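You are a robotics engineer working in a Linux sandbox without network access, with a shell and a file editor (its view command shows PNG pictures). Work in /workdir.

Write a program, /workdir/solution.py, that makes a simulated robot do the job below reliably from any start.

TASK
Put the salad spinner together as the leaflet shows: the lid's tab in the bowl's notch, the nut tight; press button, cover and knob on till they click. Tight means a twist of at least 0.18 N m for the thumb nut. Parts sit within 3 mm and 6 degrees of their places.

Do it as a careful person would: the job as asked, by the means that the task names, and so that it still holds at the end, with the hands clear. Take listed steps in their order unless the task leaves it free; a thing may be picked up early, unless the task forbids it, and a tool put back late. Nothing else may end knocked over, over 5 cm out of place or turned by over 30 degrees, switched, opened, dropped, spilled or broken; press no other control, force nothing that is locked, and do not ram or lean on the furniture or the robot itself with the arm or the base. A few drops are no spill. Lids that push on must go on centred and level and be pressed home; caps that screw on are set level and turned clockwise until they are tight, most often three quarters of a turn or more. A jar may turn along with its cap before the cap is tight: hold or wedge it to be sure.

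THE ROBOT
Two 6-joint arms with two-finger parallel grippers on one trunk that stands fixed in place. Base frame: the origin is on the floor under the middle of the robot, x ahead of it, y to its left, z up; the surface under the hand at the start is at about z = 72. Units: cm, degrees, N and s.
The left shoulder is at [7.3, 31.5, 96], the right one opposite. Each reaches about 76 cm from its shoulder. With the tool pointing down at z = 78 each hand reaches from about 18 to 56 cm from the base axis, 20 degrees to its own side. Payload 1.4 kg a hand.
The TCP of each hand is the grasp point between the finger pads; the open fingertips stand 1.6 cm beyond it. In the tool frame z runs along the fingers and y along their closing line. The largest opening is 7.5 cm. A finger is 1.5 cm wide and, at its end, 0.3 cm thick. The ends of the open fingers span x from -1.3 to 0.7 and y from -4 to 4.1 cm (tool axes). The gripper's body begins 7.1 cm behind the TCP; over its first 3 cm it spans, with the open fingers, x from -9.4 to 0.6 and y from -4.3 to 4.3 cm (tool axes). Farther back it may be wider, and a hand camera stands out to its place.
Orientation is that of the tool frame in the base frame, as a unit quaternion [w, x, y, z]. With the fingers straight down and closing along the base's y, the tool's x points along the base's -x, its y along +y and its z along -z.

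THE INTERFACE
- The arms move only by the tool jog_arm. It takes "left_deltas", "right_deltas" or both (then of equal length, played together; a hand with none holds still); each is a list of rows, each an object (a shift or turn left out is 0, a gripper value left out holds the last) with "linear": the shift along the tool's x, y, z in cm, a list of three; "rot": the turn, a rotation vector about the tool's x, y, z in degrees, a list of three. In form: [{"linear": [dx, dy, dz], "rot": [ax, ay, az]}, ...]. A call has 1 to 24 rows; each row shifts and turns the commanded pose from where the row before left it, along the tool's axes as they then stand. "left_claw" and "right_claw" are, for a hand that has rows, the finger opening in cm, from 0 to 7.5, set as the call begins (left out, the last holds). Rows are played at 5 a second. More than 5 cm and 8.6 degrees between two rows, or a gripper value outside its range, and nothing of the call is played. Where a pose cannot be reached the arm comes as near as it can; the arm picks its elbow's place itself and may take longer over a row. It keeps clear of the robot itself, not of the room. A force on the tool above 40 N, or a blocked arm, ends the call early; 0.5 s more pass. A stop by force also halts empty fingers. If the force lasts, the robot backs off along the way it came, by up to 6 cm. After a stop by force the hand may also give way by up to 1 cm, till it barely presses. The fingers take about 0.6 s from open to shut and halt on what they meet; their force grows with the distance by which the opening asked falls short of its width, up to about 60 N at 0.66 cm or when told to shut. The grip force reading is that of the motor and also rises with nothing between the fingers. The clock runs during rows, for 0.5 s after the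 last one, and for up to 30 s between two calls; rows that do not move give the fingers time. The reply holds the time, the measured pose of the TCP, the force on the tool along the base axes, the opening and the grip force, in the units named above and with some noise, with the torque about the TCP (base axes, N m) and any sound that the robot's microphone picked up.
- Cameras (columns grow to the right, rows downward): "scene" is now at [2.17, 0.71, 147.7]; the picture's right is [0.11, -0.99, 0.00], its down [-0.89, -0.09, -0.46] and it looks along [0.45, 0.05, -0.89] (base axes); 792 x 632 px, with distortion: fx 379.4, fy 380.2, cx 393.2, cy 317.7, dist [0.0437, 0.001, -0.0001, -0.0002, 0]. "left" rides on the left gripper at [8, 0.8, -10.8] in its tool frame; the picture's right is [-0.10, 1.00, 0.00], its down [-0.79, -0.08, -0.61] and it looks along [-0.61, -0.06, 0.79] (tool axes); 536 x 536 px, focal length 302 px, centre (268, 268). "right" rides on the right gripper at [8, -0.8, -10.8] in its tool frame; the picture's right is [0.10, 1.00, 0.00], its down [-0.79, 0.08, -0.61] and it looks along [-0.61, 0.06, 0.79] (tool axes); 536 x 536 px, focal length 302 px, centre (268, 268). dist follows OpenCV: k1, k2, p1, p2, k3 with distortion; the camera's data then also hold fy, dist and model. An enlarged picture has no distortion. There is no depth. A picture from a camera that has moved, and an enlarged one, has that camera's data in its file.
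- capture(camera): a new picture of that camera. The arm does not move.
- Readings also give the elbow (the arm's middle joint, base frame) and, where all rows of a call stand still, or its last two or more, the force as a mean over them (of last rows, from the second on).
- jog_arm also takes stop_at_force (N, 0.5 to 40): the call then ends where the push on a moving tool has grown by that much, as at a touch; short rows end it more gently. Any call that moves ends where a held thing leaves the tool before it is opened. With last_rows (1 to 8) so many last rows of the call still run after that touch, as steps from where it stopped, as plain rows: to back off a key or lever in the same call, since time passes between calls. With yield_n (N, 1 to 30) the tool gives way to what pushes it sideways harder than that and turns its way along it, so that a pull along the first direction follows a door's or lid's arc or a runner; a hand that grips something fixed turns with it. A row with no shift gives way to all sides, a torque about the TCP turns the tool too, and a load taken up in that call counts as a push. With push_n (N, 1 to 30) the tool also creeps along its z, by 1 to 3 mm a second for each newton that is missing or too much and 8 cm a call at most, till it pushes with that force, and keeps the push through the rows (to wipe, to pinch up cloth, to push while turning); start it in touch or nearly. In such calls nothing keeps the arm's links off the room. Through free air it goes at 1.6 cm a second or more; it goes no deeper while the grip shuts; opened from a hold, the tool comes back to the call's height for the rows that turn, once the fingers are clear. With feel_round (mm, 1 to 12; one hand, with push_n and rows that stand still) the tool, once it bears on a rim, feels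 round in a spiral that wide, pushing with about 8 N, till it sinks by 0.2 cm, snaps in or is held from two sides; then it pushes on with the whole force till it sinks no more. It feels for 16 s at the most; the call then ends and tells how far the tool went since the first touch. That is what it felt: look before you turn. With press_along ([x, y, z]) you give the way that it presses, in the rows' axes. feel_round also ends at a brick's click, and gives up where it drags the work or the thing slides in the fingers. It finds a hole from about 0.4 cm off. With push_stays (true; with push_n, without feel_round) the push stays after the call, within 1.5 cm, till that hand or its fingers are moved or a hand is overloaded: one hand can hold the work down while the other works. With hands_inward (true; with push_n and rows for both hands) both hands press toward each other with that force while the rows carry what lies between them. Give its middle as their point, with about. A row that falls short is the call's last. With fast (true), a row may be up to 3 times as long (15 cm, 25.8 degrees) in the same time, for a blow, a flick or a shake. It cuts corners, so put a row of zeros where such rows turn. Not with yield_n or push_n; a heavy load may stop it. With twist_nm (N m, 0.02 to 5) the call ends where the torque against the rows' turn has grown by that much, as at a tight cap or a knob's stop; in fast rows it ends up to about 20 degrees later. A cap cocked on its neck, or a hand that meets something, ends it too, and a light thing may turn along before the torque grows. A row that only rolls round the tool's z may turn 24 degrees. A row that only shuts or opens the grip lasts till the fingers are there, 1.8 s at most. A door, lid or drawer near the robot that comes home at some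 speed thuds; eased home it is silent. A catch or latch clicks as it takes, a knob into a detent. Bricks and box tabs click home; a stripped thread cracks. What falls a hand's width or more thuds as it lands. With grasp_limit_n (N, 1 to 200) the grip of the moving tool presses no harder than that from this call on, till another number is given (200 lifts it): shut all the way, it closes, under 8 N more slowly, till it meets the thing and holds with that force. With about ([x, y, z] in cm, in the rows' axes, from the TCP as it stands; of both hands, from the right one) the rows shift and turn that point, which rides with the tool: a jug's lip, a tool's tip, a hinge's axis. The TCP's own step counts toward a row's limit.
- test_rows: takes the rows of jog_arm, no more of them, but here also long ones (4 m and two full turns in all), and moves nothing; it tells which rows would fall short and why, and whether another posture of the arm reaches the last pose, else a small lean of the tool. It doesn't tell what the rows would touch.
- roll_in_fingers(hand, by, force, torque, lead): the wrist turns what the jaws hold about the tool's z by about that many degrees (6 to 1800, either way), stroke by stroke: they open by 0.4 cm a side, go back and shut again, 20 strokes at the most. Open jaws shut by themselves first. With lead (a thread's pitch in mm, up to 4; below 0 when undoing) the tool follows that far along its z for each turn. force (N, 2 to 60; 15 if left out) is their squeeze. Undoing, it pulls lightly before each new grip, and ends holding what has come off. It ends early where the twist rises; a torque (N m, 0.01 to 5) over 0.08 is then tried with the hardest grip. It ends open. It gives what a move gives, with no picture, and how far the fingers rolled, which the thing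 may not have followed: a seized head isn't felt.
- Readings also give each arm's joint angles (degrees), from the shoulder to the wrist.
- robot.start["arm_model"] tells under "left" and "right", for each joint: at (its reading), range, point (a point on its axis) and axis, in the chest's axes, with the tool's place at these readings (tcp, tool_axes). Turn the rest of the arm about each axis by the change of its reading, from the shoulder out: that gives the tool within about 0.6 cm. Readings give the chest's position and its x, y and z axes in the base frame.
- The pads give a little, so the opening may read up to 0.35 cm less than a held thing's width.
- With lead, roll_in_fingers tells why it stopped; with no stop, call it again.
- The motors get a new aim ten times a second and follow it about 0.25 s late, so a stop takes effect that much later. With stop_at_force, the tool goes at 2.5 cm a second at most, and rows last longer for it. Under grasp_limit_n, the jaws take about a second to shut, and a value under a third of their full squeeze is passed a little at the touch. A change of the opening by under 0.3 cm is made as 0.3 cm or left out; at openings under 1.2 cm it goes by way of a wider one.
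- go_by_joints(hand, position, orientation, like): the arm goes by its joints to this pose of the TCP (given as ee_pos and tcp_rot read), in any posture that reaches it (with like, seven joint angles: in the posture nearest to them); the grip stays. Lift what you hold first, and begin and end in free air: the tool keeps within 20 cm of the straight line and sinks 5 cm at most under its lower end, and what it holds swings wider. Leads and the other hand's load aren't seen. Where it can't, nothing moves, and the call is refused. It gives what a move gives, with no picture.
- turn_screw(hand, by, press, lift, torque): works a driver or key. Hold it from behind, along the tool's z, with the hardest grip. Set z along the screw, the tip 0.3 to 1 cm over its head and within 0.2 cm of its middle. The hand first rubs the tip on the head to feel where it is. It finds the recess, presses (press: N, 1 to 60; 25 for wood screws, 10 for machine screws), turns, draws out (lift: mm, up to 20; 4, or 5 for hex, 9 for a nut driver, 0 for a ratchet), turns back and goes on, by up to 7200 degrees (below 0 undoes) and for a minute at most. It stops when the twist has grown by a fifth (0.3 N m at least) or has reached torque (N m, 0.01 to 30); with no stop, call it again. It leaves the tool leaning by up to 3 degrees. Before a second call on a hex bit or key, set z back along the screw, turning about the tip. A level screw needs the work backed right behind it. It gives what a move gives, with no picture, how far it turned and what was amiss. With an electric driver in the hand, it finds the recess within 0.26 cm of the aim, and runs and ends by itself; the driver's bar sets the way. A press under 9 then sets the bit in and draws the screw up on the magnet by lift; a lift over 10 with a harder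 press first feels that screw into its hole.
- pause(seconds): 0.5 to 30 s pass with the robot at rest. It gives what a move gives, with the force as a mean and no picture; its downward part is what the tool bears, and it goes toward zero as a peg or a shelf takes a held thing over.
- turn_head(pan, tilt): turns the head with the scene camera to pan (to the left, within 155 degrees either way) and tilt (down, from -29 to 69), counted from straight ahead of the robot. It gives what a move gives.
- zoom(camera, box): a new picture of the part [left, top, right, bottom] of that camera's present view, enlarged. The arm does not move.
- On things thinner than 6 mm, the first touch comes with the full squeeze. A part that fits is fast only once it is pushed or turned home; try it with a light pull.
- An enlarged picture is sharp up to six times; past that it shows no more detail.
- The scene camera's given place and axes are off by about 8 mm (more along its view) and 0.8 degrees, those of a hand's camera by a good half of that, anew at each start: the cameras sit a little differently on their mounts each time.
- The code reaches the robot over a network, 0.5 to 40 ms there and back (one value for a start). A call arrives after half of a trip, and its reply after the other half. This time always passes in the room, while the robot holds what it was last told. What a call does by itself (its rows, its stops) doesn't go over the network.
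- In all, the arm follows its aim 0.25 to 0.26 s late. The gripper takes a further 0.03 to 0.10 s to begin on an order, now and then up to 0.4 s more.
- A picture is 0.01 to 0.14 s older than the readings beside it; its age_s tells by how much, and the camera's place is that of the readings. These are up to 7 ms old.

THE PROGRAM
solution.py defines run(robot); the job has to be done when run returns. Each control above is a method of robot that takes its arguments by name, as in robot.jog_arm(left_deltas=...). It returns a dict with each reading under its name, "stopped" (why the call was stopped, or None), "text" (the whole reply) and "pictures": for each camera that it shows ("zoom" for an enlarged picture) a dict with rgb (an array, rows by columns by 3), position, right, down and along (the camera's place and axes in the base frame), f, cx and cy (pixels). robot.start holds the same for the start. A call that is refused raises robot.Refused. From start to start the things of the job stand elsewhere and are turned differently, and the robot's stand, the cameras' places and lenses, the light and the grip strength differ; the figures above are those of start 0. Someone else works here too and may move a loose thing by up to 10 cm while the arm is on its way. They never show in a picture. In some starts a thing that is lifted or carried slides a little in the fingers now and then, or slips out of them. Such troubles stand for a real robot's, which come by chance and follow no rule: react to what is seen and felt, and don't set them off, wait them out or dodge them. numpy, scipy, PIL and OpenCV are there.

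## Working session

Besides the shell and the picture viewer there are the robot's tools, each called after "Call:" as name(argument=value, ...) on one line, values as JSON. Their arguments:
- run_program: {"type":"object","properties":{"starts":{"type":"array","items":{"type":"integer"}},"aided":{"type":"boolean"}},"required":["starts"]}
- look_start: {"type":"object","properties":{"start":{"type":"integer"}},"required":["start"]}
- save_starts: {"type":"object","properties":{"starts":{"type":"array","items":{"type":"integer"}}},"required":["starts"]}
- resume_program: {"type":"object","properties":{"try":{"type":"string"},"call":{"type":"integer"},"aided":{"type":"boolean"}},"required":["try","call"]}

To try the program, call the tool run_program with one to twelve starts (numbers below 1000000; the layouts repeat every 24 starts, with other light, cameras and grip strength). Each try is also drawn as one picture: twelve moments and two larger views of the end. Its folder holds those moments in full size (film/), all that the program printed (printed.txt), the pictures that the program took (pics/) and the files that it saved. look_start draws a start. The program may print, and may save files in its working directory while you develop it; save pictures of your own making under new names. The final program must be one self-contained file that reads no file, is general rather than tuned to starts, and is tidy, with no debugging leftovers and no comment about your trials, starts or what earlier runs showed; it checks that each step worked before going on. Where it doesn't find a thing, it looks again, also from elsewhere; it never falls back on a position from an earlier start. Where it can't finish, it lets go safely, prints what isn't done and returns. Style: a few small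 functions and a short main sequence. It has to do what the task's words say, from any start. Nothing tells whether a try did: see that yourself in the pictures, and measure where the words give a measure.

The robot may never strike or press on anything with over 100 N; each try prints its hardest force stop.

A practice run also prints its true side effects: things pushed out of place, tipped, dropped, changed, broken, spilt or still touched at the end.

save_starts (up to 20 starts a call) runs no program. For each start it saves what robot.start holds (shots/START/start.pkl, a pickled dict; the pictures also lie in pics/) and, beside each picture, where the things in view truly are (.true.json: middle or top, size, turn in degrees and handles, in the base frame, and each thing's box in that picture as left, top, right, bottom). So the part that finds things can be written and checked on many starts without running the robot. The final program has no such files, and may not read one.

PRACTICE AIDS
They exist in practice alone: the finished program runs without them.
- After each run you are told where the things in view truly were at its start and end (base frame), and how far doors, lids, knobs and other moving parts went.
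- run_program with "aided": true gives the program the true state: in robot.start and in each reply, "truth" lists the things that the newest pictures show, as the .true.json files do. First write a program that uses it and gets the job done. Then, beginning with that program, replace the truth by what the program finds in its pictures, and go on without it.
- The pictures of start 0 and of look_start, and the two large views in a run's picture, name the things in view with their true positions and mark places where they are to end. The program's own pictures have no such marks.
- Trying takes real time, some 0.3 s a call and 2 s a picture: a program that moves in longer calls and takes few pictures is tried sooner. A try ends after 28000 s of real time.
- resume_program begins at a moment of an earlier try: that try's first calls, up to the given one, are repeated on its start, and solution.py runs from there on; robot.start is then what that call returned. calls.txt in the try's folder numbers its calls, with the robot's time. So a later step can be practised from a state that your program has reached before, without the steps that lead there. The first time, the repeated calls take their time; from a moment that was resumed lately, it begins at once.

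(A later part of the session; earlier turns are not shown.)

```bash
cd /workdir && cat src/survey.py src/vis.py; sed -n 284,292p src/job.py
```

```text
# ---------------------------------------------------------------- finding the parts

def likeness(view, colour):
    """Which pixels of the view have this colour."""
    hsv = cv2.cvtColor(view.smooth / 255, cv2.COLOR_RGB2HSV) * [0.5, 255, 1]
    hsv[..., 0] = (hsv[..., 0] + 20) % 180 - 20
    hsv[..., 2] /= np.median(hsv[..., 2])
    if colour == 'black':
        hsv[..., 1] *= np.minimum(2 * hsv[..., 2], 1)
    low, high = np.transpose(COLOURS[colour])
    return ((hsv > low) & (hsv < high)).all(2)


def silhouette(view, shape, T):
    mask = np.zeros(view.rgb.shape[:2], np.uint8)
    for corners in np.clip(view.project(apply(T, shape.triangles))[0], -3000, 3000).round().astype(np.int32):
        cv2.fillConvexPoly(mask, corners, 1)
    return mask


def blobs(view, part, known):
    """Places on the table with a patch of the part's colour and size, likeliest first."""
    if part.name == 'bowl':
        guesses = [pose([x, y, TABLE]) for x in (40, 52, 64) for y in range(-48, 49, 12)]
        fits = search(view, part.shape, guesses, 7, keep=8, doubt=(1.0, 0.5))
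        return [view.at_height(view.project(apply(T, part.shape.middle))[0], TABLE + part.shape.middle[2]) for _, T in fits]
    if part.colour == 'white':
        mask = view.smooth.min(2) / np.median(view.smooth.max(2))
    else:
        mask = likeness(view, part.colour).astype(np.float32)
    for other in known:
        if other.colour == part.colour:
            mask[cv2.dilate(silhouette(view, other.shape, other.pose), np.ones((5, 5))) > 0] = np.median(mask)
    core, around, height = part.blob
    x, y = np.mgrid[15:90:0.3, -78:78:0.3]
    grid = np.dstack([x, y, np.full_like(x, TABLE + height)])
    uv = view.project(grid)[0].astype(np.float32)
    plan = cv2.GaussianBlur(cv2.remap(mask, uv[..., 0], uv[..., 1], cv2.INTER_LINEAR), (0, 0), core / 0.6)
    ring = [np.roll(plan, shift, (0, 1)) for shift in circle(around / 0.3, 12).round().astype(int)]
    response = (plan - np.sort(ring, axis=0)[-3]) * (x > 23) * (x < (78 if part.big else 71))
    peaks = (response >= cv2.dilate(response, np.ones((int(around * 4) | 1,) * 2))) & (response > 0.08)
    return grid[peaks][np.argsort(-response[peaks])]


def resting(part, attitude, x, y, floor):
    """The part's pose, so turned, with its middle over (x, y) and its lowest point on the floor."""
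    points, middle = apply(attitude, part.shape.points), apply(attitude, part.shape.middle)
    return pose([x - middle[0], y - middle[1], floor - points[:, 2].min()]) @ attitude


def overlap(view, part, T, liking, blockers):
    """How well the part's colour fills its silhouette and ends with it; 1 where colour tells nothing."""
    if part.big or part.colour == 'white':
        return 1.0
    inside = silhouette(view, part.shape, T)
    width = int(0.25 * view.f / view.project(T[:3, 3])[1]) + 2
    around = cv2.dilate(inside, np.ones((2 * width + 1,) * 2)) > 0
    for body, place in blockers:
        if isinstance(body, Hand):
            around &= silhouette(view, body, place) == 0
    inside, liking = (inside > 0) & around, liking & around
    return min(1.0, 0.25 + (inside & liking).sum() / max(1, (inside | liking).sum()))


def polish(view, shape, T, blockers, doubt):
    """Fit afresh from poses close by, since edges that lie close together are easily mistaken."""
    best = fit(view, shape, T, blockers, (3, 1.8), doubt)
    for _ in range(3):
        score, T = best
        pivot = apply(T, shape.middle)
        depth = view.project(pivot)[1]
        size = min(0.03 * shape.radius + 0.04, 8 * depth / view.f)
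        axes = np.array([*view.camera[:3, :2].T, unit(pivot - view.eye) * min(depth / shape.radius, 3 * doubt[0] / size)])
        shifts = np.r_[axes, -axes, 2 * axes[2:], -2 * axes[2:]] * size
        turns = np.r_[axes[:2], -axes[:2]] * min(np.degrees(1.5 * size / shape.radius), doubt[-2] if len(doubt) > 2 else doubt[1])
        for step in np.r_[np.c_[shifts, 0 * shifts], np.c_[0 * turns, turns]]:
            best = max(best, fit(view, shape, nudged(T, step, pivot), blockers, (4, 2.5, 1.8), doubt, 400), key=first)
        if best[0] < score + 0.02:
            break
    return best


def match(view, part, guesses, slack, doubt, blockers=(), twins=True):
    """The best fit near any of the guesses, as (score, pose); edges and colour both count."""
    liking = None if part.big else likeness(view, part.colour)
    fits = search(view, part.shape, guesses, slack, liking, blockers, 5 if part.big else 10, doubt)
    if not fits:
        return 0.0, guesses[0]
    T = max(fits, key=lambda item: item[0] * overlap(view, part, item[1], liking, blockers) * part.odds(item[1]))[1]
    if part.name == 'bowl':
        T = mark_turn(view, T)
    score, T = polish(view, part.shape, T, blockers, doubt)
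    if twins and part.name in TWINS:
        twins = [T @ turn(z=a) for a in TWINS[part.name]]
        score, T = max((fit(view, part.shape, P, blockers, (6, 3, 1.8), doubt, 1500) for P in twins), key=first)
    return score * max(overlap(view, part, T, liking, blockers), 0.8), T


def mark_turn(view, T):
    """Turn the bowl's pose so that its mark lies on the green triangle under the notch, if that shows."""
    x, z = np.mgrid[-1.4:1.41:0.1, 6.5:8.6:0.25].reshape(2, -1)
    inside = np.clip(((z - 7.1) * 0.9 / 1.75 - abs(x)) / 0.3 + 0.5, 0, 1)
    spins, lifts = np.mgrid[-180:180:0.2, -0.75:0.8:0.25].reshape(2, -1, 1)
    angles = np.radians(spins) + x / 9.6
    uv = view.project(apply(T, np.dstack([9.6 * np.sin(angles), -9.6 * np.cos(angles), z + lifts])))[0].astype(np.float32)
    green = cv2.remap(likeness(view, 'green').astype(np.float32), uv[..., 0], uv[..., 1], cv2.INTER_LINEAR)
    response = green @ (inside / inside.sum() - 1.5 * (1 - inside) / (1 - inside).sum())
    return T @ turn(z=spins[response.argmax(), 0]) if response.max() > 0.55 else T


def locate(view, part, spot, floors, doubt):
    """Fit the part, however it lies on one of the floors, to the patch of colour at the spot."""
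    pixel, guesses = view.project(spot)[0], []
    for floor in floors:
        for attitude in part.attitudes():
            level = apply(resting(part, attitude, 0, 0, floor), part.shape.middle)[2]
            guesses.append(resting(part, attitude, *view.at_height(pixel, level)[:2], floor))
    return match(view, part, guesses, min(4.0, 0.8 + 0.7 * part.shape.radius), doubt)


# ---------------------------------------------------------------- shapes and edge fitting

class Shape:
    """Solids given as lofts (rings x points x 3, bottom up, anticlockwise), with their edges.

    A loft that ends on its first ring is a hoop; any other is capped."""

    def __init__(self, *lofts):
        self.lofts = lofts
        ends, normals, triangles = [], [], []
        for loft in lofts:
            hoop = np.allclose(loft[0], loft[-1])
            caps = loft[[-2, 1]] if hoop else loft[[0, -1]] * 0 + loft[[0, -1]].mean(1, keepdims=True)
            a = np.concatenate([caps[:1], loft, caps[1:]])
            b = np.roll(a, -1, axis=1)
            n = unit(np.cross(b[1:] - a[:-1], a[1:] - b[:-1]))
            ends += [np.stack([a[1:-1], b[1:-1]], 2), np.stack([a[1:-2], a[2:-1]], 2)]
            normals += [np.stack([n[:-1], n[1:]], 2), np.stack([np.roll(n, 1, axis=1), n], 2)[1:-1]]
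            triangles += [np.stack([a[1:-1], b[1:-1], b[2:]], 2), np.stack([a[:-2], b[1:-1], a[1:-1]], 2)]
        self.ends = np.concatenate([e.reshape(-1, 2, 3) for e in ends])
        self.normals = np.concatenate([n.reshape(-1, 2, 3) for n in normals])
        self.triangles = np.concatenate([t.reshape(-1, 3, 3) for t in triangles])
        self.sharp = (self.normals[:, 0] * self.normals[:, 1]).sum(1) < 0.82
        self.points = np.concatenate([loft.reshape(-1, 3) for loft in lofts])
        self.middle = (self.points.min(0) + self.points.max(0)) / 2
        self.radius = np.linalg.norm(self.points - self.middle, axis=1).max()


def loft(*rings, at=(0, 0)):
    """Rings are pairs of a flat outline and its height."""
    return np.array([np.c_[np.add(outline, at), np.full(len(outline), z)] for outline, z in rings])


def circle(radius, n=40):
    a = np.arange(n) * 2 * np.pi / n
    return np.reshape(radius, (-1, 1)) * np.c_[np.cos(a), np.sin(a)]


def lathe(*profile, at=(0, 0), n=40):
    return loft(*[(circle(r, n), z) for r, z in profile], at=at)


def hoop(inner, outer, bottom, top, at=(0, 0), n=72):
    return lathe((inner, bottom), (outer, bottom), (outer, top), (inner, top), (inner, bottom), at=at, n=n)


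def prism(outline, bottom, top, at=(0, 0)):
    return loft((outline, bottom), (outline, top), at=at)


def oblong(length, width, corner=0.0):
    signs = np.array([[1, 1], [-1, 1], [-1, -1], [1, -1]])
    centres = signs * [length / 2 - corner, width / 2 - corner]
    if not corner:
        return centres
    arcs = circle(corner, 24)
    return np.concatenate([c + np.roll(arcs, -6 * k, axis=0)[:7] for k, c in enumerate(centres)])


def cog(teeth, flank, phase=0.0):
    """Outline of a gear; the flank lists (radius, half width) from root to tip."""
    half = [(r, np.arcsin(w / r)) for r, w in flank]
    tooth = np.array([(r, -a) for r, a in half] + half[::-1])
    a = (np.arange(teeth)[:, None] * 2 * np.pi / teeth + tooth[:, 1] + np.radians(phase)).ravel()
    return np.tile(tooth[:, 0], teeth)[:, None] * np.c_[np.cos(a), np.sin(a)]


class View:
    """A picture without distortion, and the pose of its camera."""

    def __init__(self, picture, camera=None):
        self.rgb = np.ascontiguousarray(picture['rgb'])
        self.f, self.centre = picture['f'], np.array([picture['cx'], picture['cy']]) - 0.5
        self.size = np.array(self.rgb.shape[1::-1])
        self.camera = camera_pose(picture) if camera is None else camera
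        self.eye = self.camera[:3, 3]
        self.smooth = cv2.GaussianBlur(self.rgb.astype(np.float32), (0, 0), 0.8)

    def moved(self, T):
        self.camera = T @ self.camera
        self.eye = self.camera[:3, 3]
        return self

    def project(self, points):
        p = (points - self.eye) @ self.camera[:3, :3]
        depth = np.maximum(p[..., 2], 0.5)
        return p[..., :2] / depth[..., None] * self.f + self.centre, depth

    def ray(self, pixel):
        return unit(self.camera[:3, :3] @ np.r_[(pixel - self.centre) / self.f, 1])

    def at_height(self, pixel, z):
        ray = self.ray(pixel)
        return self.eye + ray * (z - self.eye[2]) / min(ray[2], -0.02)

    def sample(self, pixels):
        xy = pixels.astype(np.float32)
        return cv2.remap(self.smooth, xy[..., 0], xy[..., 1], cv2.INTER_LINEAR, borderMode=cv2.BORDER_REPLICATE)


def camera_pose(picture):
    axes = np.array([picture['right'], picture['down'], picture['along']], float).T
    return pose(picture['position'], Rotation.from_matrix(axes).as_matrix())


def cross2(a, b):
    return a[..., 0] * b[..., 1] - a[..., 1] * b[..., 0]


def hidden(view, points, triangles):
    """Which points lie behind any of the triangles."""
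    uv, depth = view.project(points)
    corners, depths = view.project(triangles)
    area = cross2(corners[:, 1] - corners[:, 0], corners[:, 2] - corners[:, 0])
    corners, depths, area = corners[area < -1e-6], depths[area < -1e-6], area[area < -1e-6]
    low, high = corners.min(1), corners.max(1)
    u, v = uv[:, :1], uv[:, 1:]
    i, j = np.nonzero((u >= low[:, 0]) & (u <= high[:, 0]) & (v >= low[:, 1]) & (v <= high[:, 1]))
    d = corners[j] - uv[i, None]
    share = cross2(d[:, [1, 2, 0]], d[:, [2, 0, 1]]) / area[j, None]
    covered = (share >= 0).all(1) & ((share / depths[j]).sum(1) * (depth[i] - 0.02) > 1)
    return np.bincount(i[covered], minlength=len(points)) > 0


def outline(view, shape, T, blockers=(), count=700):
    """Points of the shape's creases and contours that the view shows, and their directions."""
    eye = apply(inv(T), view.eye)
    facing = (shape.normals * (eye - shape.ends[:, :1])).sum(2) > 0
    edges = np.nonzero((facing[:, 0] != facing[:, 1]) | (shape.sharp & facing.any(1)))[0]
    uv = view.project(apply(T, shape.ends[edges]))[0]
    near = ((uv.max(1) > 0) & (uv.min(1) < view.size)).all(1)
    length = np.minimum(np.linalg.norm(uv[:, 1] - uv[:, 0], axis=1), 400) * near + 1e-9
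    total = np.cumsum(length)
    steps = np.arange(0.5, count) * total[-1] / count
    k = np.searchsorted(total, steps)
    edges, share = edges[k], (total[k] - steps) / length[k]
    along = shape.ends[edges, 1] - shape.ends[edges, 0]
    points = shape.ends[edges, 0] + along * share[:, None]
    lifted = apply(T, points + 0.012 * unit(shape.normals[edges].sum(1)))
    uv = view.project(lifted)[0]
    seen = ((uv > 3) & (uv < view.size - 4)).all(1)
    for body, place in [*blockers, (shape, T)]:
        seen[seen] = ~hidden(view, lifted[seen], apply(place, body.triangles))
    return points[seen], unit(along[seen])


def edge_offsets(view, points, along, reach):
    """For each point: the edge's normal in the picture, the way to the likeliest edge, its clarity."""
    uv = view.project(points)[0]
    tangent = unit(view.project(points + 0.01 * along)[0] - uv)
    normal = tangent[:, ::-1] * [1, -1]
    step = max(0.7, reach / 10)
    way = np.arange(-int(2.5 * reach / step) - 3, int(2.5 * reach / step) + 4) * step
    line = uv[:, None] + way[:, None] * normal[:, None]
    sides = [view.sample(line + k * (1.5 + step) * tangent[:, None]) for k in (-1, 0, 1)]
    colour = sum(sides) / 3
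    rise = np.linalg.norm(colour[:, 2:] - colour[:, :-2], axis=2) / (2 * step) ** 0.6
    slant = np.linalg.norm(sides[2] - sides[0], axis=2)[:, 2:-2] / (2 * step) ** 0.6
    before, peak, after = rise[:, :-2], rise[:, 1:-1], rise[:, 2:]
    contrast = np.maximum(peak - 0.4 * slant, 0) / (1.2 + 0.012 * colour[:, 2:-2].mean(2))
    clarity = contrast ** 2 / (contrast ** 2 + 1) * ((peak > before) & (peak >= after))
    way = way[2:-2] + 0.5 * step * (after - before) / np.maximum(2 * peak - before - after, 1e-6)
    best = np.argmax(clarity * np.exp(-0.5 * (way / reach) ** 2), axis=1)
    rows = np.arange(len(uv))
    return normal, np.where(clarity[rows, best] > 0, way[rows, best], 0), clarity[rows, best]


def pixel_slopes(view, points, normal, pivot):
    """How far the points move along their normals for a shift, and a turn about the pivot."""
    p = (points - view.eye) @ view.camera[:3, :3]
    g = np.c_[normal, -(normal * p[:, :2]).sum(1) / p[:, 2]] * (view.f / p[:, 2:]) @ view.camera[:3, :3].T
    return np.c_[g, np.cross(points - pivot, g) * np.radians(1)]


def nudged(T, step, pivot):
    return pose(pivot + step[:3], rot(step[3:])) @ pose(-pivot) @ T


def fit(view, shape, T, blockers=(), reach=(12, 6, 3, 1.5), doubt=(1.0, 10.0), count=700):
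    """Draw the pose onto the picture's edges. Gives the share of edges that match, and the pose.

    The doubt (cm and degrees, or one for each base axis) tells how far the first pose may be off."""
    stiffness = np.repeat(1 / np.square(doubt), 6 // len(doubt))
    gone, score = np.zeros(6), 0.0
    for span in reach:
        local, along = outline(view, shape, T, blockers, count)
        if len(local) < 12:
            return 0.0, T
        for _ in range(3):
            points, pivot = apply(T, local), apply(T, shape.middle)
            normal, way, clarity = edge_offsets(view, points, along @ T[:3, :3].T, span)
            slopes, step = pixel_slopes(view, points, normal, pivot), np.zeros(6)
            for scale in (span, 0.6 * span, 0.35 * span):
                weight = clarity / (1 + ((way - slopes @ step) / scale) ** 2) ** 2 / (2 * span) ** 2
                step = np.linalg.solve(slopes.T @ (slopes * weight[:, None]) + np.diag(stiffness),
                                       slopes.T @ (weight * way) - stiffness * gone)
            T, gone = nudged(T, step, pivot), gone + step
        score = np.mean(clarity * np.exp(-0.5 * ((way - slopes @ step) / (0.6 * span)) ** 2))
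    return float(score), T


def edge_maps(view, shrink, liking=None):
    """Clarity of edges in a shrunken picture, one spread map for each of eight directions."""
    small = cv2.resize(view.smooth, None, fx=1 / shrink, fy=1 / shrink, interpolation=cv2.INTER_AREA)
    gx, gy = cv2.Sobel(small, -1, 1, 0) / 4, cv2.Sobel(small, -1, 0, 1) / 4
    xx, yy, xy = (gx * gx).sum(2), (gy * gy).sum(2), (gx * gy).sum(2)
    clarity = (xx + yy) / (xx + yy + (3 + 0.08 * small.mean(2)) ** 2)
    if liking is not None:
        clarity *= 0.5 + 0.5 * cv2.dilate(cv2.resize(liking.astype(np.float32), small.shape[1::-1]), np.ones((3, 3)))
    angle = np.arctan2(2 * xy, xx - yy)
    maps = [clarity * np.maximum(np.cos(angle - k * np.pi / 4), 0) ** 2 for k in range(8)]
    return np.array([cv2.GaussianBlur(cv2.dilate(m.astype(np.float32), np.ones((3, 3))), (0, 0), 1.0) for m in maps])


def search(view, shape, guesses, slack, liking=None, blockers=(), keep=5, doubt=(1.5, 15.0)):
    """Slide each guess up to slack (cm) across the picture, and fit the best. Gives (score, pose), best first."""
    depth = view.project(apply(guesses[0], shape.middle))[1]
    shrink = max(1.5, shape.radius * view.f / depth / 30)
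    span = int(slack * view.f / depth / shrink) + 1
    maps = np.pad(edge_maps(view, shrink, liking), ((0, 0), (span, span + 2), (span, span + 2)))
    windows = np.lib.stride_tricks.sliding_window_view(maps, (2 * span + 1, 2 * span + 1), axis=(1, 2))
    found = []
    for T in guesses:
        local, along = outline(view, shape, T, blockers, 160)
        if len(local) < 10:
            continue
        points = apply(T, local)
        uv = view.project(points)[0]
        way = view.project(points + 0.01 * along @ T[:3, :3].T)[0] - uv
        direction = np.round(np.arctan2(way[:, 0], -way[:, 1]) * 8 / np.pi).astype(int) % 8
        u, v = (uv / shrink).astype(int).T
        scores = windows[direction, v, u].mean(0)
        down, right = np.array(np.unravel_index(scores.argmax(), scores.shape)) - span
        found.append((scores.max(), pose(view.camera[:3, :2] @ [right, down] * shrink * depth / view.f) @ T))
    found.sort(key=first, reverse=True)
    reach = np.geomspace(2.5 * shrink, 1.8, 4)
    fits = [fit(view, shape, T, blockers, reach, doubt, 350) for _, T in found[:keep]]
    return sorted(fits, key=first, reverse=True)

    def watch_big(self, arm, wide):
        """Measure a big part in the hand with the scene camera."""
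        part, guess = arm.load, arm.pose @ arm.held
        view, blockers = self.head.look(apply(guess, part.shape.points), 1.5), [arm.blocker(0.5)]
        score, T = fit(view, part.shape, guess, blockers, (20, 12, 6, 3, 1.8), (0.5, 2))
        if wide or score < 0.85 * arm.clarity:
            score, T = max((score, T), match(view, part, [guess], 2.5, (1.0, 6), blockers, False), key=first)
            arm.clarity = score
```

```bash
cd /workdir && cat src/models.py src/debug.py; cat build.py; cat an23.py; cat an42.py; cat ed.py; cat sm.sh lg.sh
```

```text
# ---------------------------------------------------------------- the parts, in cm

TIP = np.array([0.2, 0, 1.44])
FINGER = np.array([[[-8.5, 0.18, -7.0], [0.82, 0.18, -7.0], [0.82, 3.0, -7.0], [-8.5, 2.6, -7.0]],
                   [[-4.5, 0.18, -3.0], [0.82, 0.18, -3.5], [0.82, 1.43, -3.5], [-4.5, 1.06, -3.0]],
                   [[-1.59, 0.0, 0.3], [0.79, 0.0, -1.45], [0.79, 0.61, -1.45], [-1.59, 0.35, 0.3]],
                   [[-0.48, 0.0, 1.43], [0.57, 0.0, 1.44], [0.57, 0.27, 1.44], [-0.48, 0.27, 1.43]]])


def fingertips(opening):
    """The ends of both fingers in the tool frame, as the hand camera sees them."""
    one = FINGER[1:] + [0, opening / 2, 0]
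    shape = Shape(one, one[:, ::-1] * [1, -1, 1])
    root = (shape.ends[:, :, 2] < -2.9).all(1)
    shape.normals[root], shape.sharp[root] = 0, False
    return shape


class Hand(Shape):
    """Fingers and body of a hand, for what they hide."""

    def __init__(self, opening, margin):
        one = FINGER + [0, opening / 2, 0] + margin * np.array([[-1, -1, 1], [1, -1, 1], [1, 1, 1], [-1, 1, 1]])
        super().__init__(one, one[:, ::-1] * [1, -1, 1], prism(oblong(10, 9), -26, -7.1, at=(-4.4, 0)))


def crank_outline():
    arc = circle(0.7, 24)
    half = np.concatenate([[5.9, 0.27] + arc[:7], [[1.4, 1.4]], [-0.7, 0.7] + arc[6:13]])
    return np.concatenate([half, half[::-1] * [1, -1]])


def plug(outline, z, at=(0, 0), depth=0.2):
    """The mouth of a hole at this height."""
    return prism(outline, *sorted((z - depth, z)), at=at)


AXLE, BOSS, PIN = (3.456, 0), (-6.0, 0), (5.5, 0)
SHAFT = [lathe((0.77, 0), (0.77, 2.45), (0.62, 2.6)), prism(oblong(0.79, 0.79), 2.6, 4.0)]
SHAPES = {
    'bowl': Shape(lathe((8.03, 0), (8.03, 0.37), (9.49, 9.93), (7.6, 1.8), (7.1, 0.9), (6.2, 0.45), (0.01, 0.4), n=72),
                  lathe((1.4, 0.55), (1.4, 1.05)), lathe((0.5, 1.05), (0.5, 2.35), (0.1, 2.75), n=24),
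                  np.array([[[-0.9, y, 8.85], [0, y, 7.1], [0.9, y, 8.85]] for y in (-9.57, -9.6)])),
    'basket': Shape(lathe((7.06, 0), (8.25, 6.52), (8.45, 6.52), (8.45, 7.39), (7.99, 7.39), (7.99, 6.52), (6.7, 1.8),
                          (6.3, 0.9), (5.5, 0.3), (0.01, 0.1), n=72), lathe((1.3, 0.3), (1.3, 1.08)), plug(circle(0.56), 1.08)),
    'drive plate': Shape(lathe((8.45, -0.3), (8.45, 0), n=72), *SHAFT,
                         *[apply(turn(z=45 * k), prism(oblong(6.58, 0.16), 0, 0.13, at=(4.49, 0))) for k in range(8)]),
    'lid': Shape(lathe((9.7, -0.4), (9.7, 0), n=72), plug(circle(1.22), 0), lathe((0.9, 0), (0.9, 0.85), at=AXLE),
                 lathe((0.38, 0.85), (0.38, 5.38), (0.29, 5.48), at=AXLE, n=24),
                 lathe((1.5, 0), (1.5, 1.4), at=BOSS), plug(circle(1.2), 1.4, BOSS),
                 *[prism(oblong(2.36, 0.2), 0, 0.32, at=(x, y)) for x in (-0.4, 4.23) for y in (-3.11, 3.11)],
                 prism(oblong(2.0, 1.15), -0.8, 0, at=(0, -9.5))),
    'bush': Shape(lathe((1.03, 0), (1.15, 0.12), (1.15, 0.6)), lathe((1.6, 0.6), (1.6, 1.4)), plug(circle(0.853), 1.4),
                  plug(circle(0.853), 0, depth=-0.2)),
    'small gear': Shape(prism(cog(12, [(0.88, 0.155), (1.12, 0.125), (1.323, 0.054)]), 0, 0.9), lathe((0.88, 0.9), (0.88, 1.7)),
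                        plug(oblong(0.886, 0.886), 1.7), plug(oblong(0.886, 0.886), 0, depth=-0.2)),
    'large gear': Shape(prism(cog(24, [(1.997, 0.154), (2.25, 0.124), (2.443, 0.053)], 7.5), 0, 0.9), lathe((1.02, 0.9), (1.02, 2.6)),
                        prism(oblong(1.4, 1.4), 2.6, 3.5), plug(circle(0.443, 24), 3.5), plug(circle(0.443, 24), 0, depth=-0.2)),
    'button': Shape(lathe((0.85, 0), (1.0, 0.15), (1.0, 1.42)), lathe((1.4, 1.42), (1.4, 2.31), (0.7, 2.48), (0.01, 2.5))),
    'cover': Shape(loft((oblong(8.7, 5.8, 1.13), 0), (oblong(8.7, 5.8, 1.13), 2.9), (oblong(8.1, 5.2, 0.83), 3.2)),
                   plug(circle(1.12), 3.2, (1.41, 0)), plug(oblong(8.2, 5.3, 0.88), 0, depth=-0.2)),
    'crank': Shape(prism(crank_outline(), 0, 0.9), plug(oblong(1.5, 1.5), 0.9), plug(oblong(1.5, 1.5), 0, depth=-0.2),
                   lathe((0.4, 0.9), (0.4, 2.48), (0.28, 2.6), at=PIN, n=24)),
    'nut': Shape(lathe((1.31, 0), (1.31, 1.2), (1.11, 1.5)), plug(circle(0.45, 24), 0, depth=-0.2)),
    'knob': Shape(lathe((1.09, 0), (1.09, 1.8), (1.245, 2.6), (1.095, 3.1), (0.57, 3.3)), plug(circle(0.55, 24), 0, depth=-0.2)),
}
import pickle, time, base64, os, traceback
np.set_printoptions(precision=2, suppress=True, linewidth=220)
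DBG = dict(level=LEVEL_VALUE, t=0.0, calls=0, views=[], moves=[], robot=None, t0=time.time(), stop=STOP_VALUE, log=open('log.txt', 'w'))


def dbg(*args, level=1):
    if level <= DBG['level']:
        print('%4d %4.0f' % (DBG['calls'], DBG['t']), *[('%.2f' % a if isinstance(a, float) else a) for a in args], flush=True, file=DBG['log'])


def dbg_pose(T):
    return '(%.2f %.2f %.2f t%.1f y%.1f)' % (*T[:3, 3], tilt(T), yaw_of(T))


def dbg_reply(arm, reply):
    DBG['moves'].append(dict(call=DBG['calls'], side=arm.side, aim=inverse(arm.side, arm.aim), q=arm.q, load=arm.load and arm.load.name,
                             **{k[len(arm.side) + 1:]: v for k, v in reply.items() if k.startswith(arm.side + '_')}))


def dbg_view(name, view, items, blockers=(), only=True):
    if not only:
        return
    small = view.rgb[:, :, ::-1].copy()
    for n, (sh, T) in enumerate(items):
        P, _ = outline(view, sh, T, [x for m, x in enumerate(items) if m != n] + list(blockers), 350)
        for u in view.project(apply(T, P))[0]:
            cv2.circle(small, (int(u[0] * 16), int(u[1] * 16)), 12, [(255, 0, 0), (255, 0, 255), (255, 255, 0), (0, 0, 255)][n % 4], -1, cv2.LINE_AA, 4)
    text = '%d %s' % (DBG['calls'], name)
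    cv2.putText(small, text, (3, 18), 0, 0.6, (0, 0, 0), 3); cv2.putText(small, text, (3, 18), 0, 0.6, (255, 255, 255), 1)
    cv2.imwrite('v%04d_%s.jpg' % (DBG['calls'], name.split(':')[0].replace(' ', '_')), small, [1, 80])
    names = {id(s): n for n, s in SHAPES.items()}
    DBG['views'].append(dict(call=DBG['calls'], name=name, camera=view.camera, f=view.f, centre=view.centre, items=[(names.get(id(s)), T) for s, T in items],
                             blockers=[(names.get(id(s)), T) for s, T in blockers], arms=[(a.pose, a.opening, a.q) for a in DBG['job'].arms]))


def dbg_truth(*names):
    found = ['%s %s t%s y%s' % (t['name'].split()[-1], t['centre'], t.get('tilt'), t.get('yaw')) for t in DBG['robot'].last.get('truth', []) if any(n in t['name'] for n in names)]
    if found:
        dbg('   TRUTH', ' | '.join(found))


class DbgRobot:
    def __init__(self, robot, start=None):
        self._r, self.start, self.Refused, self.last = robot, start or robot.start, robot.Refused, robot.start

    def __getattr__(self, name):
        f = getattr(self._r, name)

        def call(**kw):
            DBG['calls'] += 1
            r = self.last = f(**kw)
            DBG['t'] = r.get('t', DBG['t'])
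            known = ('t:', 'left_', 'right_', 'chest', 'head pan', 'truth')
            extra = [l[:200] for l in r['text'].splitlines() if l.strip() and not l.startswith(known) and not any(w in l for w in ('joints allow', 'stops so far', 'of its own'))]
            if extra:
                dbg('   REPLY', name, extra)
            return r
        return call


def dbg_checkpoint(job, name, move=None):
    start = dict(DBG['robot'].start)
    start['pictures'] = {k: {**v, 'rgb': v['rgb'].shape} for k, v in start['pictures'].items()}
    start.pop('truth', None); start.pop('arm_model', None); start['text'] = ''
    simple = lambda o: {k: v for k, v in vars(o).items() if k not in ('robot', 'camera', 'reply', 'move', 'load') and isinstance(v, (np.ndarray, float, int, bool, str, type(None)))}
    state = dict(start=start, calls=DBG['calls'], head=(job.head.pose, job.head.camera.f, job.head.camera.centre, job.head.camera.size), arms=[simple(a) for a in job.arms],
                 parts={n: dict(pose=p.pose, placed=p.placed, fast=p.fast, tight=p.tight) for n, p in job.parts.items()}, name=name,
                 move=move and (move.arm.load.name, move.arm.side, move.grip, move.width, move.goal, move.start, move.home))
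    pickle.dump(state, open('ck_%s.pkl' % name.replace(' ', '_'), 'wb'))
    dbg('== checkpoint', name, 'real %.0f' % (time.time() - DBG['t0']), 'cpu %.0f' % time.process_time())
    if name.replace(' ', '_') == DBG['stop']:
        raise KeyboardInterrupt


def dbg_begin(job):
    DBG['job'] = job


def dbg_main(run_job):
    def run(robot):
        try:
            if RESUME_VALUE:
                state = pickle.loads(base64.b64decode(RESUME_VALUE))
                start = state['start']
                start['pictures'] = {k: {**v, 'rgb': np.zeros(v['rgb'], np.uint8)} for k, v in start['pictures'].items()}
                r = DBG['robot'] = DbgRobot(robot, start)
                DBG['calls'] = state['calls']
                job = Job(r)
                job.head = Head.__new__(Head)
                job.head.camera = Camera(r, 'scene', start['pictures']['scene'])
                job.head.pose, job.head.camera.f, job.head.camera.centre, job.head.camera.size = state['head']
                for a, s in zip(job.arms, state['arms']):
                    vars(a).update(s)
                for n, s in state['parts'].items():
                    vars(job.parts[n]).update(s)
                DBG['job'] = job
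                job.bowl.placed = True
                job.move = None
                if state.get('move'):
                    n, side, grip, width, goal, start, home = state['move']
                    arm = job.arms[side == 'right']
                    arm.load, job.move = job.parts[n], Move(0, arm, grip, width, start, goal, home)
                    arm.move = job.move
                    if 'experiment' not in globals():
                        job.put(arm.load, job.move) if home else job.lay(arm.load, arm, goal)
                        job.park(arm)
                        dbg_checkpoint(job, n)
                (experiment if 'experiment' in globals() else Job.assemble)(job)
            else:
                DBG['robot'] = DbgRobot(robot)
                run_job(DBG['robot'])
        except KeyboardInterrupt:
            print('stopped early')
        except Exception:
            print(traceback.format_exc()[-300:]); dbg(traceback.format_exc())
        finally:
            pickle.dump(DBG['views'], open('views.pkl', 'wb'))
            pickle.dump(DBG['moves'], open('moves.pkl', 'wb'))
            print('real time %.0f s, cpu %.0f s, calls %d' % (time.time() - DBG['t0'], time.process_time(), DBG['calls']))
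    return run


run = dbg_main(run)
"""python build.py [final] [level=N] [stop=NAME] [resume=RUN/ck_x.pkl] [exp=FILE]"""
import sys,re,base64,pickle,glob
opt=dict(a.split('=') if '=' in a else (a,1) for a in sys.argv[1:])
text=''.join(open(f'/workdir/src/{k}.py').read() for k in ('kin','vis','models','parts','survey','arm','plan','job'))
if 'final' in opt:
    text=''.join(l for l in text.splitlines(True) if not re.match(r'\s*dbg(_\w+)?\(',l))
    assert 'dbg' not in text
else:
    res=None
    if 'resume' in opt:
        run,name=opt['resume'].split('/'); f=glob.glob(f'/workdir/runs/{run}*/ck_{name}.pkl')[0]; raw=open(f,'rb').read(); res=base64.b64encode(raw).decode()
        print('resume try',f.split('/')[-2],'call',pickle.loads(raw)['calls'])
    if 'exp' in opt: text+='\n\n'+open(f'/workdir/src/{opt["exp"]}.py').read()
    text+='\n\nRESUME_VALUE = %r\n'%res+open('/workdir/src/debug.py').read().replace('LEVEL_VALUE',str(opt.get('level',1))).replace('STOP_VALUE',repr(opt.get('stop')))
compile(text,'solution','exec'); open('/workdir/solution.py','w').write(text)
from dev import *
import sys
from multiprocessing import Pool
S=surveys(); K={**pickle.load(open('v/keep0.pkl','rb')),**pickle.load(open('v/keep12.pkl','rb'))}
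class A(Arm):
    def __init__(s,side): s.side=side; s.offsets=np.zeros(9); s.shim=np.eye(4)
arms=[A('left'),A('right')]; P=make_parts(); STAND=(Shape(prism(oblong(46,96),80,90,at=(-7.5,0))),np.eye(4),None)
def lean(G): return np.degrees(np.arccos(-G[2,2]))*np.sign(G[2,0]*-1)
def desc(m): return '%s%d/%d'%(m.arm.side[0],lean(m.start@m.grip),lean(m.goal@m.grip))
def layout(k):
    t0=time.time()
    for n,p in P.items():
        t=S[k]['truth'][NAMES[n]]; T=K[k,n][0].copy(); mid=apply(T,p.shape.middle if n!='crank' else (2.6,0,1.3))
        if n=='bowl': p.pose=pose([55,round((T[1,3]-3)/5)*5+3,72])@turn(z=-90)
        elif not t['tilt']: p.pose=true_poses(n,t)[0]
        else: p.pose=pose(t['centre']-mid)@T
    line=''
    for n,p in list(P.items())[1:]:
        obs=[(q.shape,q.pose,0.5 if q.name in('bowl','basket') else None) for q in P.values() if q is not p]+[STAND]
        seat=P[p.mate].pose@pose(p.seat); goals=[seat@turn(z=a) for a in range(0,360,30 if n=='drive plate' else p.period or 15)]
        pl=Planner(arms,p,goals,obs,np.array([2,0,147.])); start=p.pose; txt=''
        for it in range(4):
            m=pl.direct(start); c0=m.cost if m else np.inf
            if c0>3 and not p.big: m=pl.detour(start,[np.array([35,y,72.8]) for y in (25,0,-25)],min(c0,20)) or m
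            if not m: txt+='--'; break
            if m.home: txt+='%s:%.1f'%(desc(m),m.cost); break
            txt+=desc(m)+'(%.0f)>'%c0; t=tilt(m.goal); rest=0 if t<45 else p.lying[0]
            start=resting(p,pose(R=rot(unit(np.cross(UP,m.goal[:3,2]))*(rest-t)))@m.goal,*apply(m.goal,p.shape.middle)[:2],72.8)
        if n=="basket" or not m or m.cost>2 or '>' in txt: line+=' %s=%s'%(n.replace(' ','')[:6],txt)
        p.pose=seat
    return '%2d y%3d %3.0fs'%(k,P['bowl'].pose[1,3],time.time()-t0)+line
if __name__=='__main__':
    with Pool(2) as pool:
        for l in pool.map(layout,sorted(S)): print(l)
from dev import *
import sys
from multiprocessing import Pool
S=surveys(); K={**pickle.load(open('v/keep0.pkl','rb')),**pickle.load(open('v/keep12.pkl','rb'))}
class A(Arm):
    def __init__(s,side): s.side=side; s.offsets=np.zeros(9); s.shim=np.eye(4)
arms=[A('left'),A('right')]; P=make_parts(); ST=(Shape(prism(oblong(50, 96), 74, 96, at=(-7, 0))),np.eye(4),None)
def lean(G): return np.degrees(np.arccos(-G[2,2]))*np.sign(G[2,0]*-1)
def desc(m): return '%s%d/%d t%.0f'%(m.arm.side[0],lean(m.start@m.grip),lean(m.goal@m.grip),tilt(m.goal))
def case(args):
    name,tl,a,xy=args; k=12
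    t0=time.time()
    for n,p in P.items():
        t=S[k]['truth'][NAMES[n]]; T=K[k,n][0].copy(); mid=apply(T,p.shape.middle if n!='crank' else (2.6,0,1.3))
        if n=='bowl': p.pose=pose([55,round((T[1,3]-3)/5)*5+3,72])@turn(z=-90)
        elif not t['tilt']: p.pose=true_poses(n,t)[0]
        else: p.pose=pose(t['centre']-mid)@T
    for n,p in list(P.items())[1:]:
        if n==name: break
        p.pose=P[p.mate].pose@pose(p.seat)
    obs=[(q.shape,q.pose,0.5 if q.name in('bowl','basket') else None) for q in P.values() if q is not p]+[ST]
    seat=P[p.mate].pose@pose(p.seat); goals=[seat@turn(z=a) for a in range(0,360,30 if n=='drive plate' else p.period or 15)]
    pl=Planner(arms,p,goals,obs,np.array([2,0,147.])); start=resting(p,turn(z=a)@turn(y=tl),*xy,72.4) if a is not None else p.pose; txt=''
    for it in range(4):
        m=pl.direct(start); c0=m.cost if m else np.inf
        if c0>3 and not p.big: m=pl.detour(start,[np.array([35,y,72.8]) for y in (25,0,-25)],min(c0,20)) or m
        if not m: txt+='--'; break
        if m.home: txt+='%s:%.1f'%(desc(m),m.cost); break
        txt+=desc(m)+'(%.0f %.1f)>'%(c0,m.cost); t=tilt(m.goal); rest=0 if t<45 else p.lying[0]
        start=resting(p,pose(R=rot(unit(np.cross(UP,m.goal[:3,2]))*(rest-t)))@m.goal,*apply(m.goal,p.shape.middle)[:2],72.8)
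    return '%s t%s a%s %3.0fs '%(name,tl,a,time.time()-t0)+txt
if __name__=='__main__':
    name=sys.argv[1]; xy=(float(sys.argv[3]),float(sys.argv[4]))
    with Pool(2) as pool:
        for l in pool.map(case,[(name,float(tl),a,xy) for tl in sys.argv[2].split(',') for a in (list(range(0,360,90)) if float(tl)<179 else [0])]): print(l)
def edit(p,*pairs):
    p='/workdir/src/'+p+'.py'; s=open(p).read()
    for a,b in pairs:
        assert s.count(a)==1,(a,s.count(a))
        s=s.replace(a,b)
    open(p,'w').write(s)
#!/bin/bash
# sm.sh RUN : one line per start
for d in /workdir/runs/$1_start*; do
echo "$(basename $d): $(awk '/PECK/{n[$4]++} /== checkpoint/&&$5!="held"&&$5!="down"{printf "%s:%d(%d) ",substr($5,1,5),$1-p,n[$5]; p=$1} /MISHAP|STOPPED|Traceback|REFUSED/{printf "!%d ",$1}' $d/log.txt)"
done
#!/bin/bash
# lg.sh RUN [from] [to] : condensed log
awk -v a=${2:-0} -v b=${3:-99999} '$1>=a && $1<=b' /workdir/runs/$1*/log.txt | grep -v "  step\|  lid \|  held \|    peck\|  watch " | cut -c1-${W:-170}
```

```bash
cd /workdir && ./sm.sh 052; grep -n "plan cover\|plan \|STOPPED\|MISHAP" runs/052_start43/log.txt | cut -c1-260 | tail -24
```

```text
052_start24: surve:63(0) baske:84(3) drive:53(2) lid:101(4) !344 bush:109(3) small:47(1) large:58(2) butto:49(1) !572 cover:99(4) crank:69(2) !776 nut:49(1) tight:306(0) knob:93(1) 
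052_start26: surve:66(0) baske:76(3) drive:47(2) lid:80(4) !333 !346 
052_start27: surve:69(0) baske:50(2) drive:50(2) lid:73(4) bush:58(2) small:82(1) large:58(2) butto:52(1) cover:82(4) crank:88(2) nut:46(1) tight:325(0) knob:85(1) 
052_start41: surve:65(0) baske:50(2) drive:56(2) lid:49(2) bush:53(2) small:50(1) large:55(2) butto:49(1) !474 !482 
052_start42: surve:67(0) baske:77(4) drive:51(2) lid:85(3) bush:52(2) small:94(1) large:109(4) butto:49(1) cover:168(6) crank:93(2) nut:47(1) tight:281(0) knob:90(1) 
052_start43: surve:81(0) baske:49(2) drive:50(2) lid:50(2) bush:92(2) small:65(1) large:76(3) butto:57(1) !817 
052_start44: surve:71(0) baske:48(2) !189 drive:131(5) lid:54(2) bush:70(3) small:46(1) large:72(3) butto:50(1) !852 
052_start45: surve:64(0) baske:57(2) drive:50(2) lid:127(5) bush:56(2) small:60(2) large:47(2) butto:48(1) cover:164(7) crank:88(2) nut:48(1) tight:338(0) knob:89(1) 
052_start46: surve:65(0) baske:63(4) drive:51(2) lid:56(2) bush:54(2) small:50(1) large:89(4) butto:51(1) cover:134(5) crank:54(2) nut:86(1) tight:295(0) knob:92(1) 
052_start47: surve:67(0) !127 !131 
052_start54: surve:64(0) baske:50(2) drive:55(2) lid:55(2) bush:54(2) small:57(2) !567 large:324(13) !669 butto:61(1) cover:121(4) crank:59(2) nut:46(1) tight:290(0) knob:87(1) 
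052_start60: surve:63(0) baske:48(2) !117 drive:72(2) lid:50(2) bush:56(2) small:86(1) large:54(2) butto:47(1) cover:110(6) crank:93(2) nut:46(1) tight:305(0) knob:92(1) 
51:  83   86   plan basket right home cost 0.02 q [ -5.79  57.29 -29.57 -49.59   2.41   5.69] [ 16.57  54.74 -25.02 -51.75  -1.68  -2.92] grip [-0.43 -8.22  7.84]
75: 132  139   plan drive plate right home cost 0.07 q [-19.01  56.33 -15.42 -67.89   1.23   2.22] [ 25.78  50.54 -21.24 -55.96  -5.98 -10.16] grip [-0.53  0.14  2.35]
101: 182  193   plan lid left home cost 3.01 q [-25.9   54.27  -9.1  -65.75  36.22  52.63] [-28.85  53.09 -25.3  -61.5  -17.24 -25.51] grip [-6.67 -0.39  1.73]
124: 233  253   plan bush left to (34.50 0.50 72.80 t0.0 y-45.0) cost 2.01 q [ -4.72  22.13  51.37 -96.18   4.26   0.34] [-45.43  55.49 -13.81 -39.67   2.31  -0.11] grip [0.2  0.   2.14]
135: 269  302   plan bush right home cost 0.49 q [  47.29   36.16   32.73 -101.13   -2.11   -3.28] [ 26.16  45.35 -11.42 -65.49  -7.12 -10.29] grip [-0.   -0.66  1.99]
178: 341  381   plan small gear right home cost 0.39 q [ 54.54  53.85  -3.7  -79.41 -13.16 -21.81] [ 25.82  43.99 -11.84 -63.89  -5.76  -8.32] grip [-0.64  0.17  1.71]
205: 389  435   plan large gear left home cost 1.23 q [ -12.14   31.04   56.98 -135.49    9.26    5.48] [-39.2   55.55 -28.19 -75.32  -1.43  -3.67] grip [-0.61  0.61  2.89]
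262: 465  510   plan button left home cost 1.03 q [ 31.78  52.9    7.31 -49.45 -32.7   43.9 ] [-32.18  48.18 -18.76 -67.13  -3.51  -7.48] grip [-0.75  0.2   3.08]
297: 523  571   plan cover right to (31.50 -14.00 72.80 t0.0 y-150.0) cost 9.11 q [ 23.43  33.65  28.92 -60.8  -11.89  47.74] [ 32.23  45.58   7.29 -39.93  -0.65  -3.34] grip [-0.45  0.    2.88]
308: 560  618   plan cover right to (30.00 -26.00 72.80 t0.0 y-165.0) cost 8.50 q [ 32.06  46.02   7.59 -40.66  -0.69  -3.38] [ 12.26  36.15  25.49 -48.71  -1.52   1.54] grip [-0.45  0.    2.88]
319: 596  661   plan cover right to (33.00 -14.00 72.80 t0.0 y-150.0) cost 8.50 q [ 12.47  28.36  37.18 -62.49  -1.02   1.83] [ 31.16  38.8   16.74 -52.59  -0.96  -2.31] grip [-0.2   0.    2.94]
330: 633  704   plan cover right to (30.00 -26.00 72.80 t0.0 y-165.0) cost 8.50 q [ 31.14  39.31  16.99 -53.34  -1.02  -2.73] [ 11.94  27.62  37.06 -61.73  -0.96   1.91] grip [-0.2   0.    2.94]
341: 671  748   plan cover right to (33.00 -14.00 72.80 t0.0 y-150.0) cost 8.50 q [ 13.34  28.54  36.85 -62.39  -1.02   0.78] [ 31.16  38.8   16.74 -52.59  -0.96  -2.31] grip [-0.2   0.    2.94]
352: 709  792   plan cover right to (30.00 -26.00 72.80 t0.0 y-165.0) cost 8.50 q [ 30.39  39.41  16.81 -53.26  -1.03  -1.14] [ 11.94  27.62  37.06 -61.73  -0.96   1.91] grip [-0.2   0.    2.94]
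363: 747  835   plan cover right to (30.00 -15.50 72.80 t0.0 y-150.0) cost 8.50 q [ 12.    28.75  36.47 -62.22  -1.03   2.29] [ 31.57  33.48  26.56 -57.09  -0.96  -2.72] grip [-0.2   0.    2.94]
374: 785  878   plan cover right to (33.00 -1.00 72.80 t0.0 y-135.0) cost 8.50 q [ 31.69  34.31  26.33 -57.62  -1.04  -2.73] [ 46.87  53.89 -12.13 -38.81  -0.96  -3.02] grip [-0.2   0.    2.94]
383: 817  923   STOPPED no way was found to mount the cover
```

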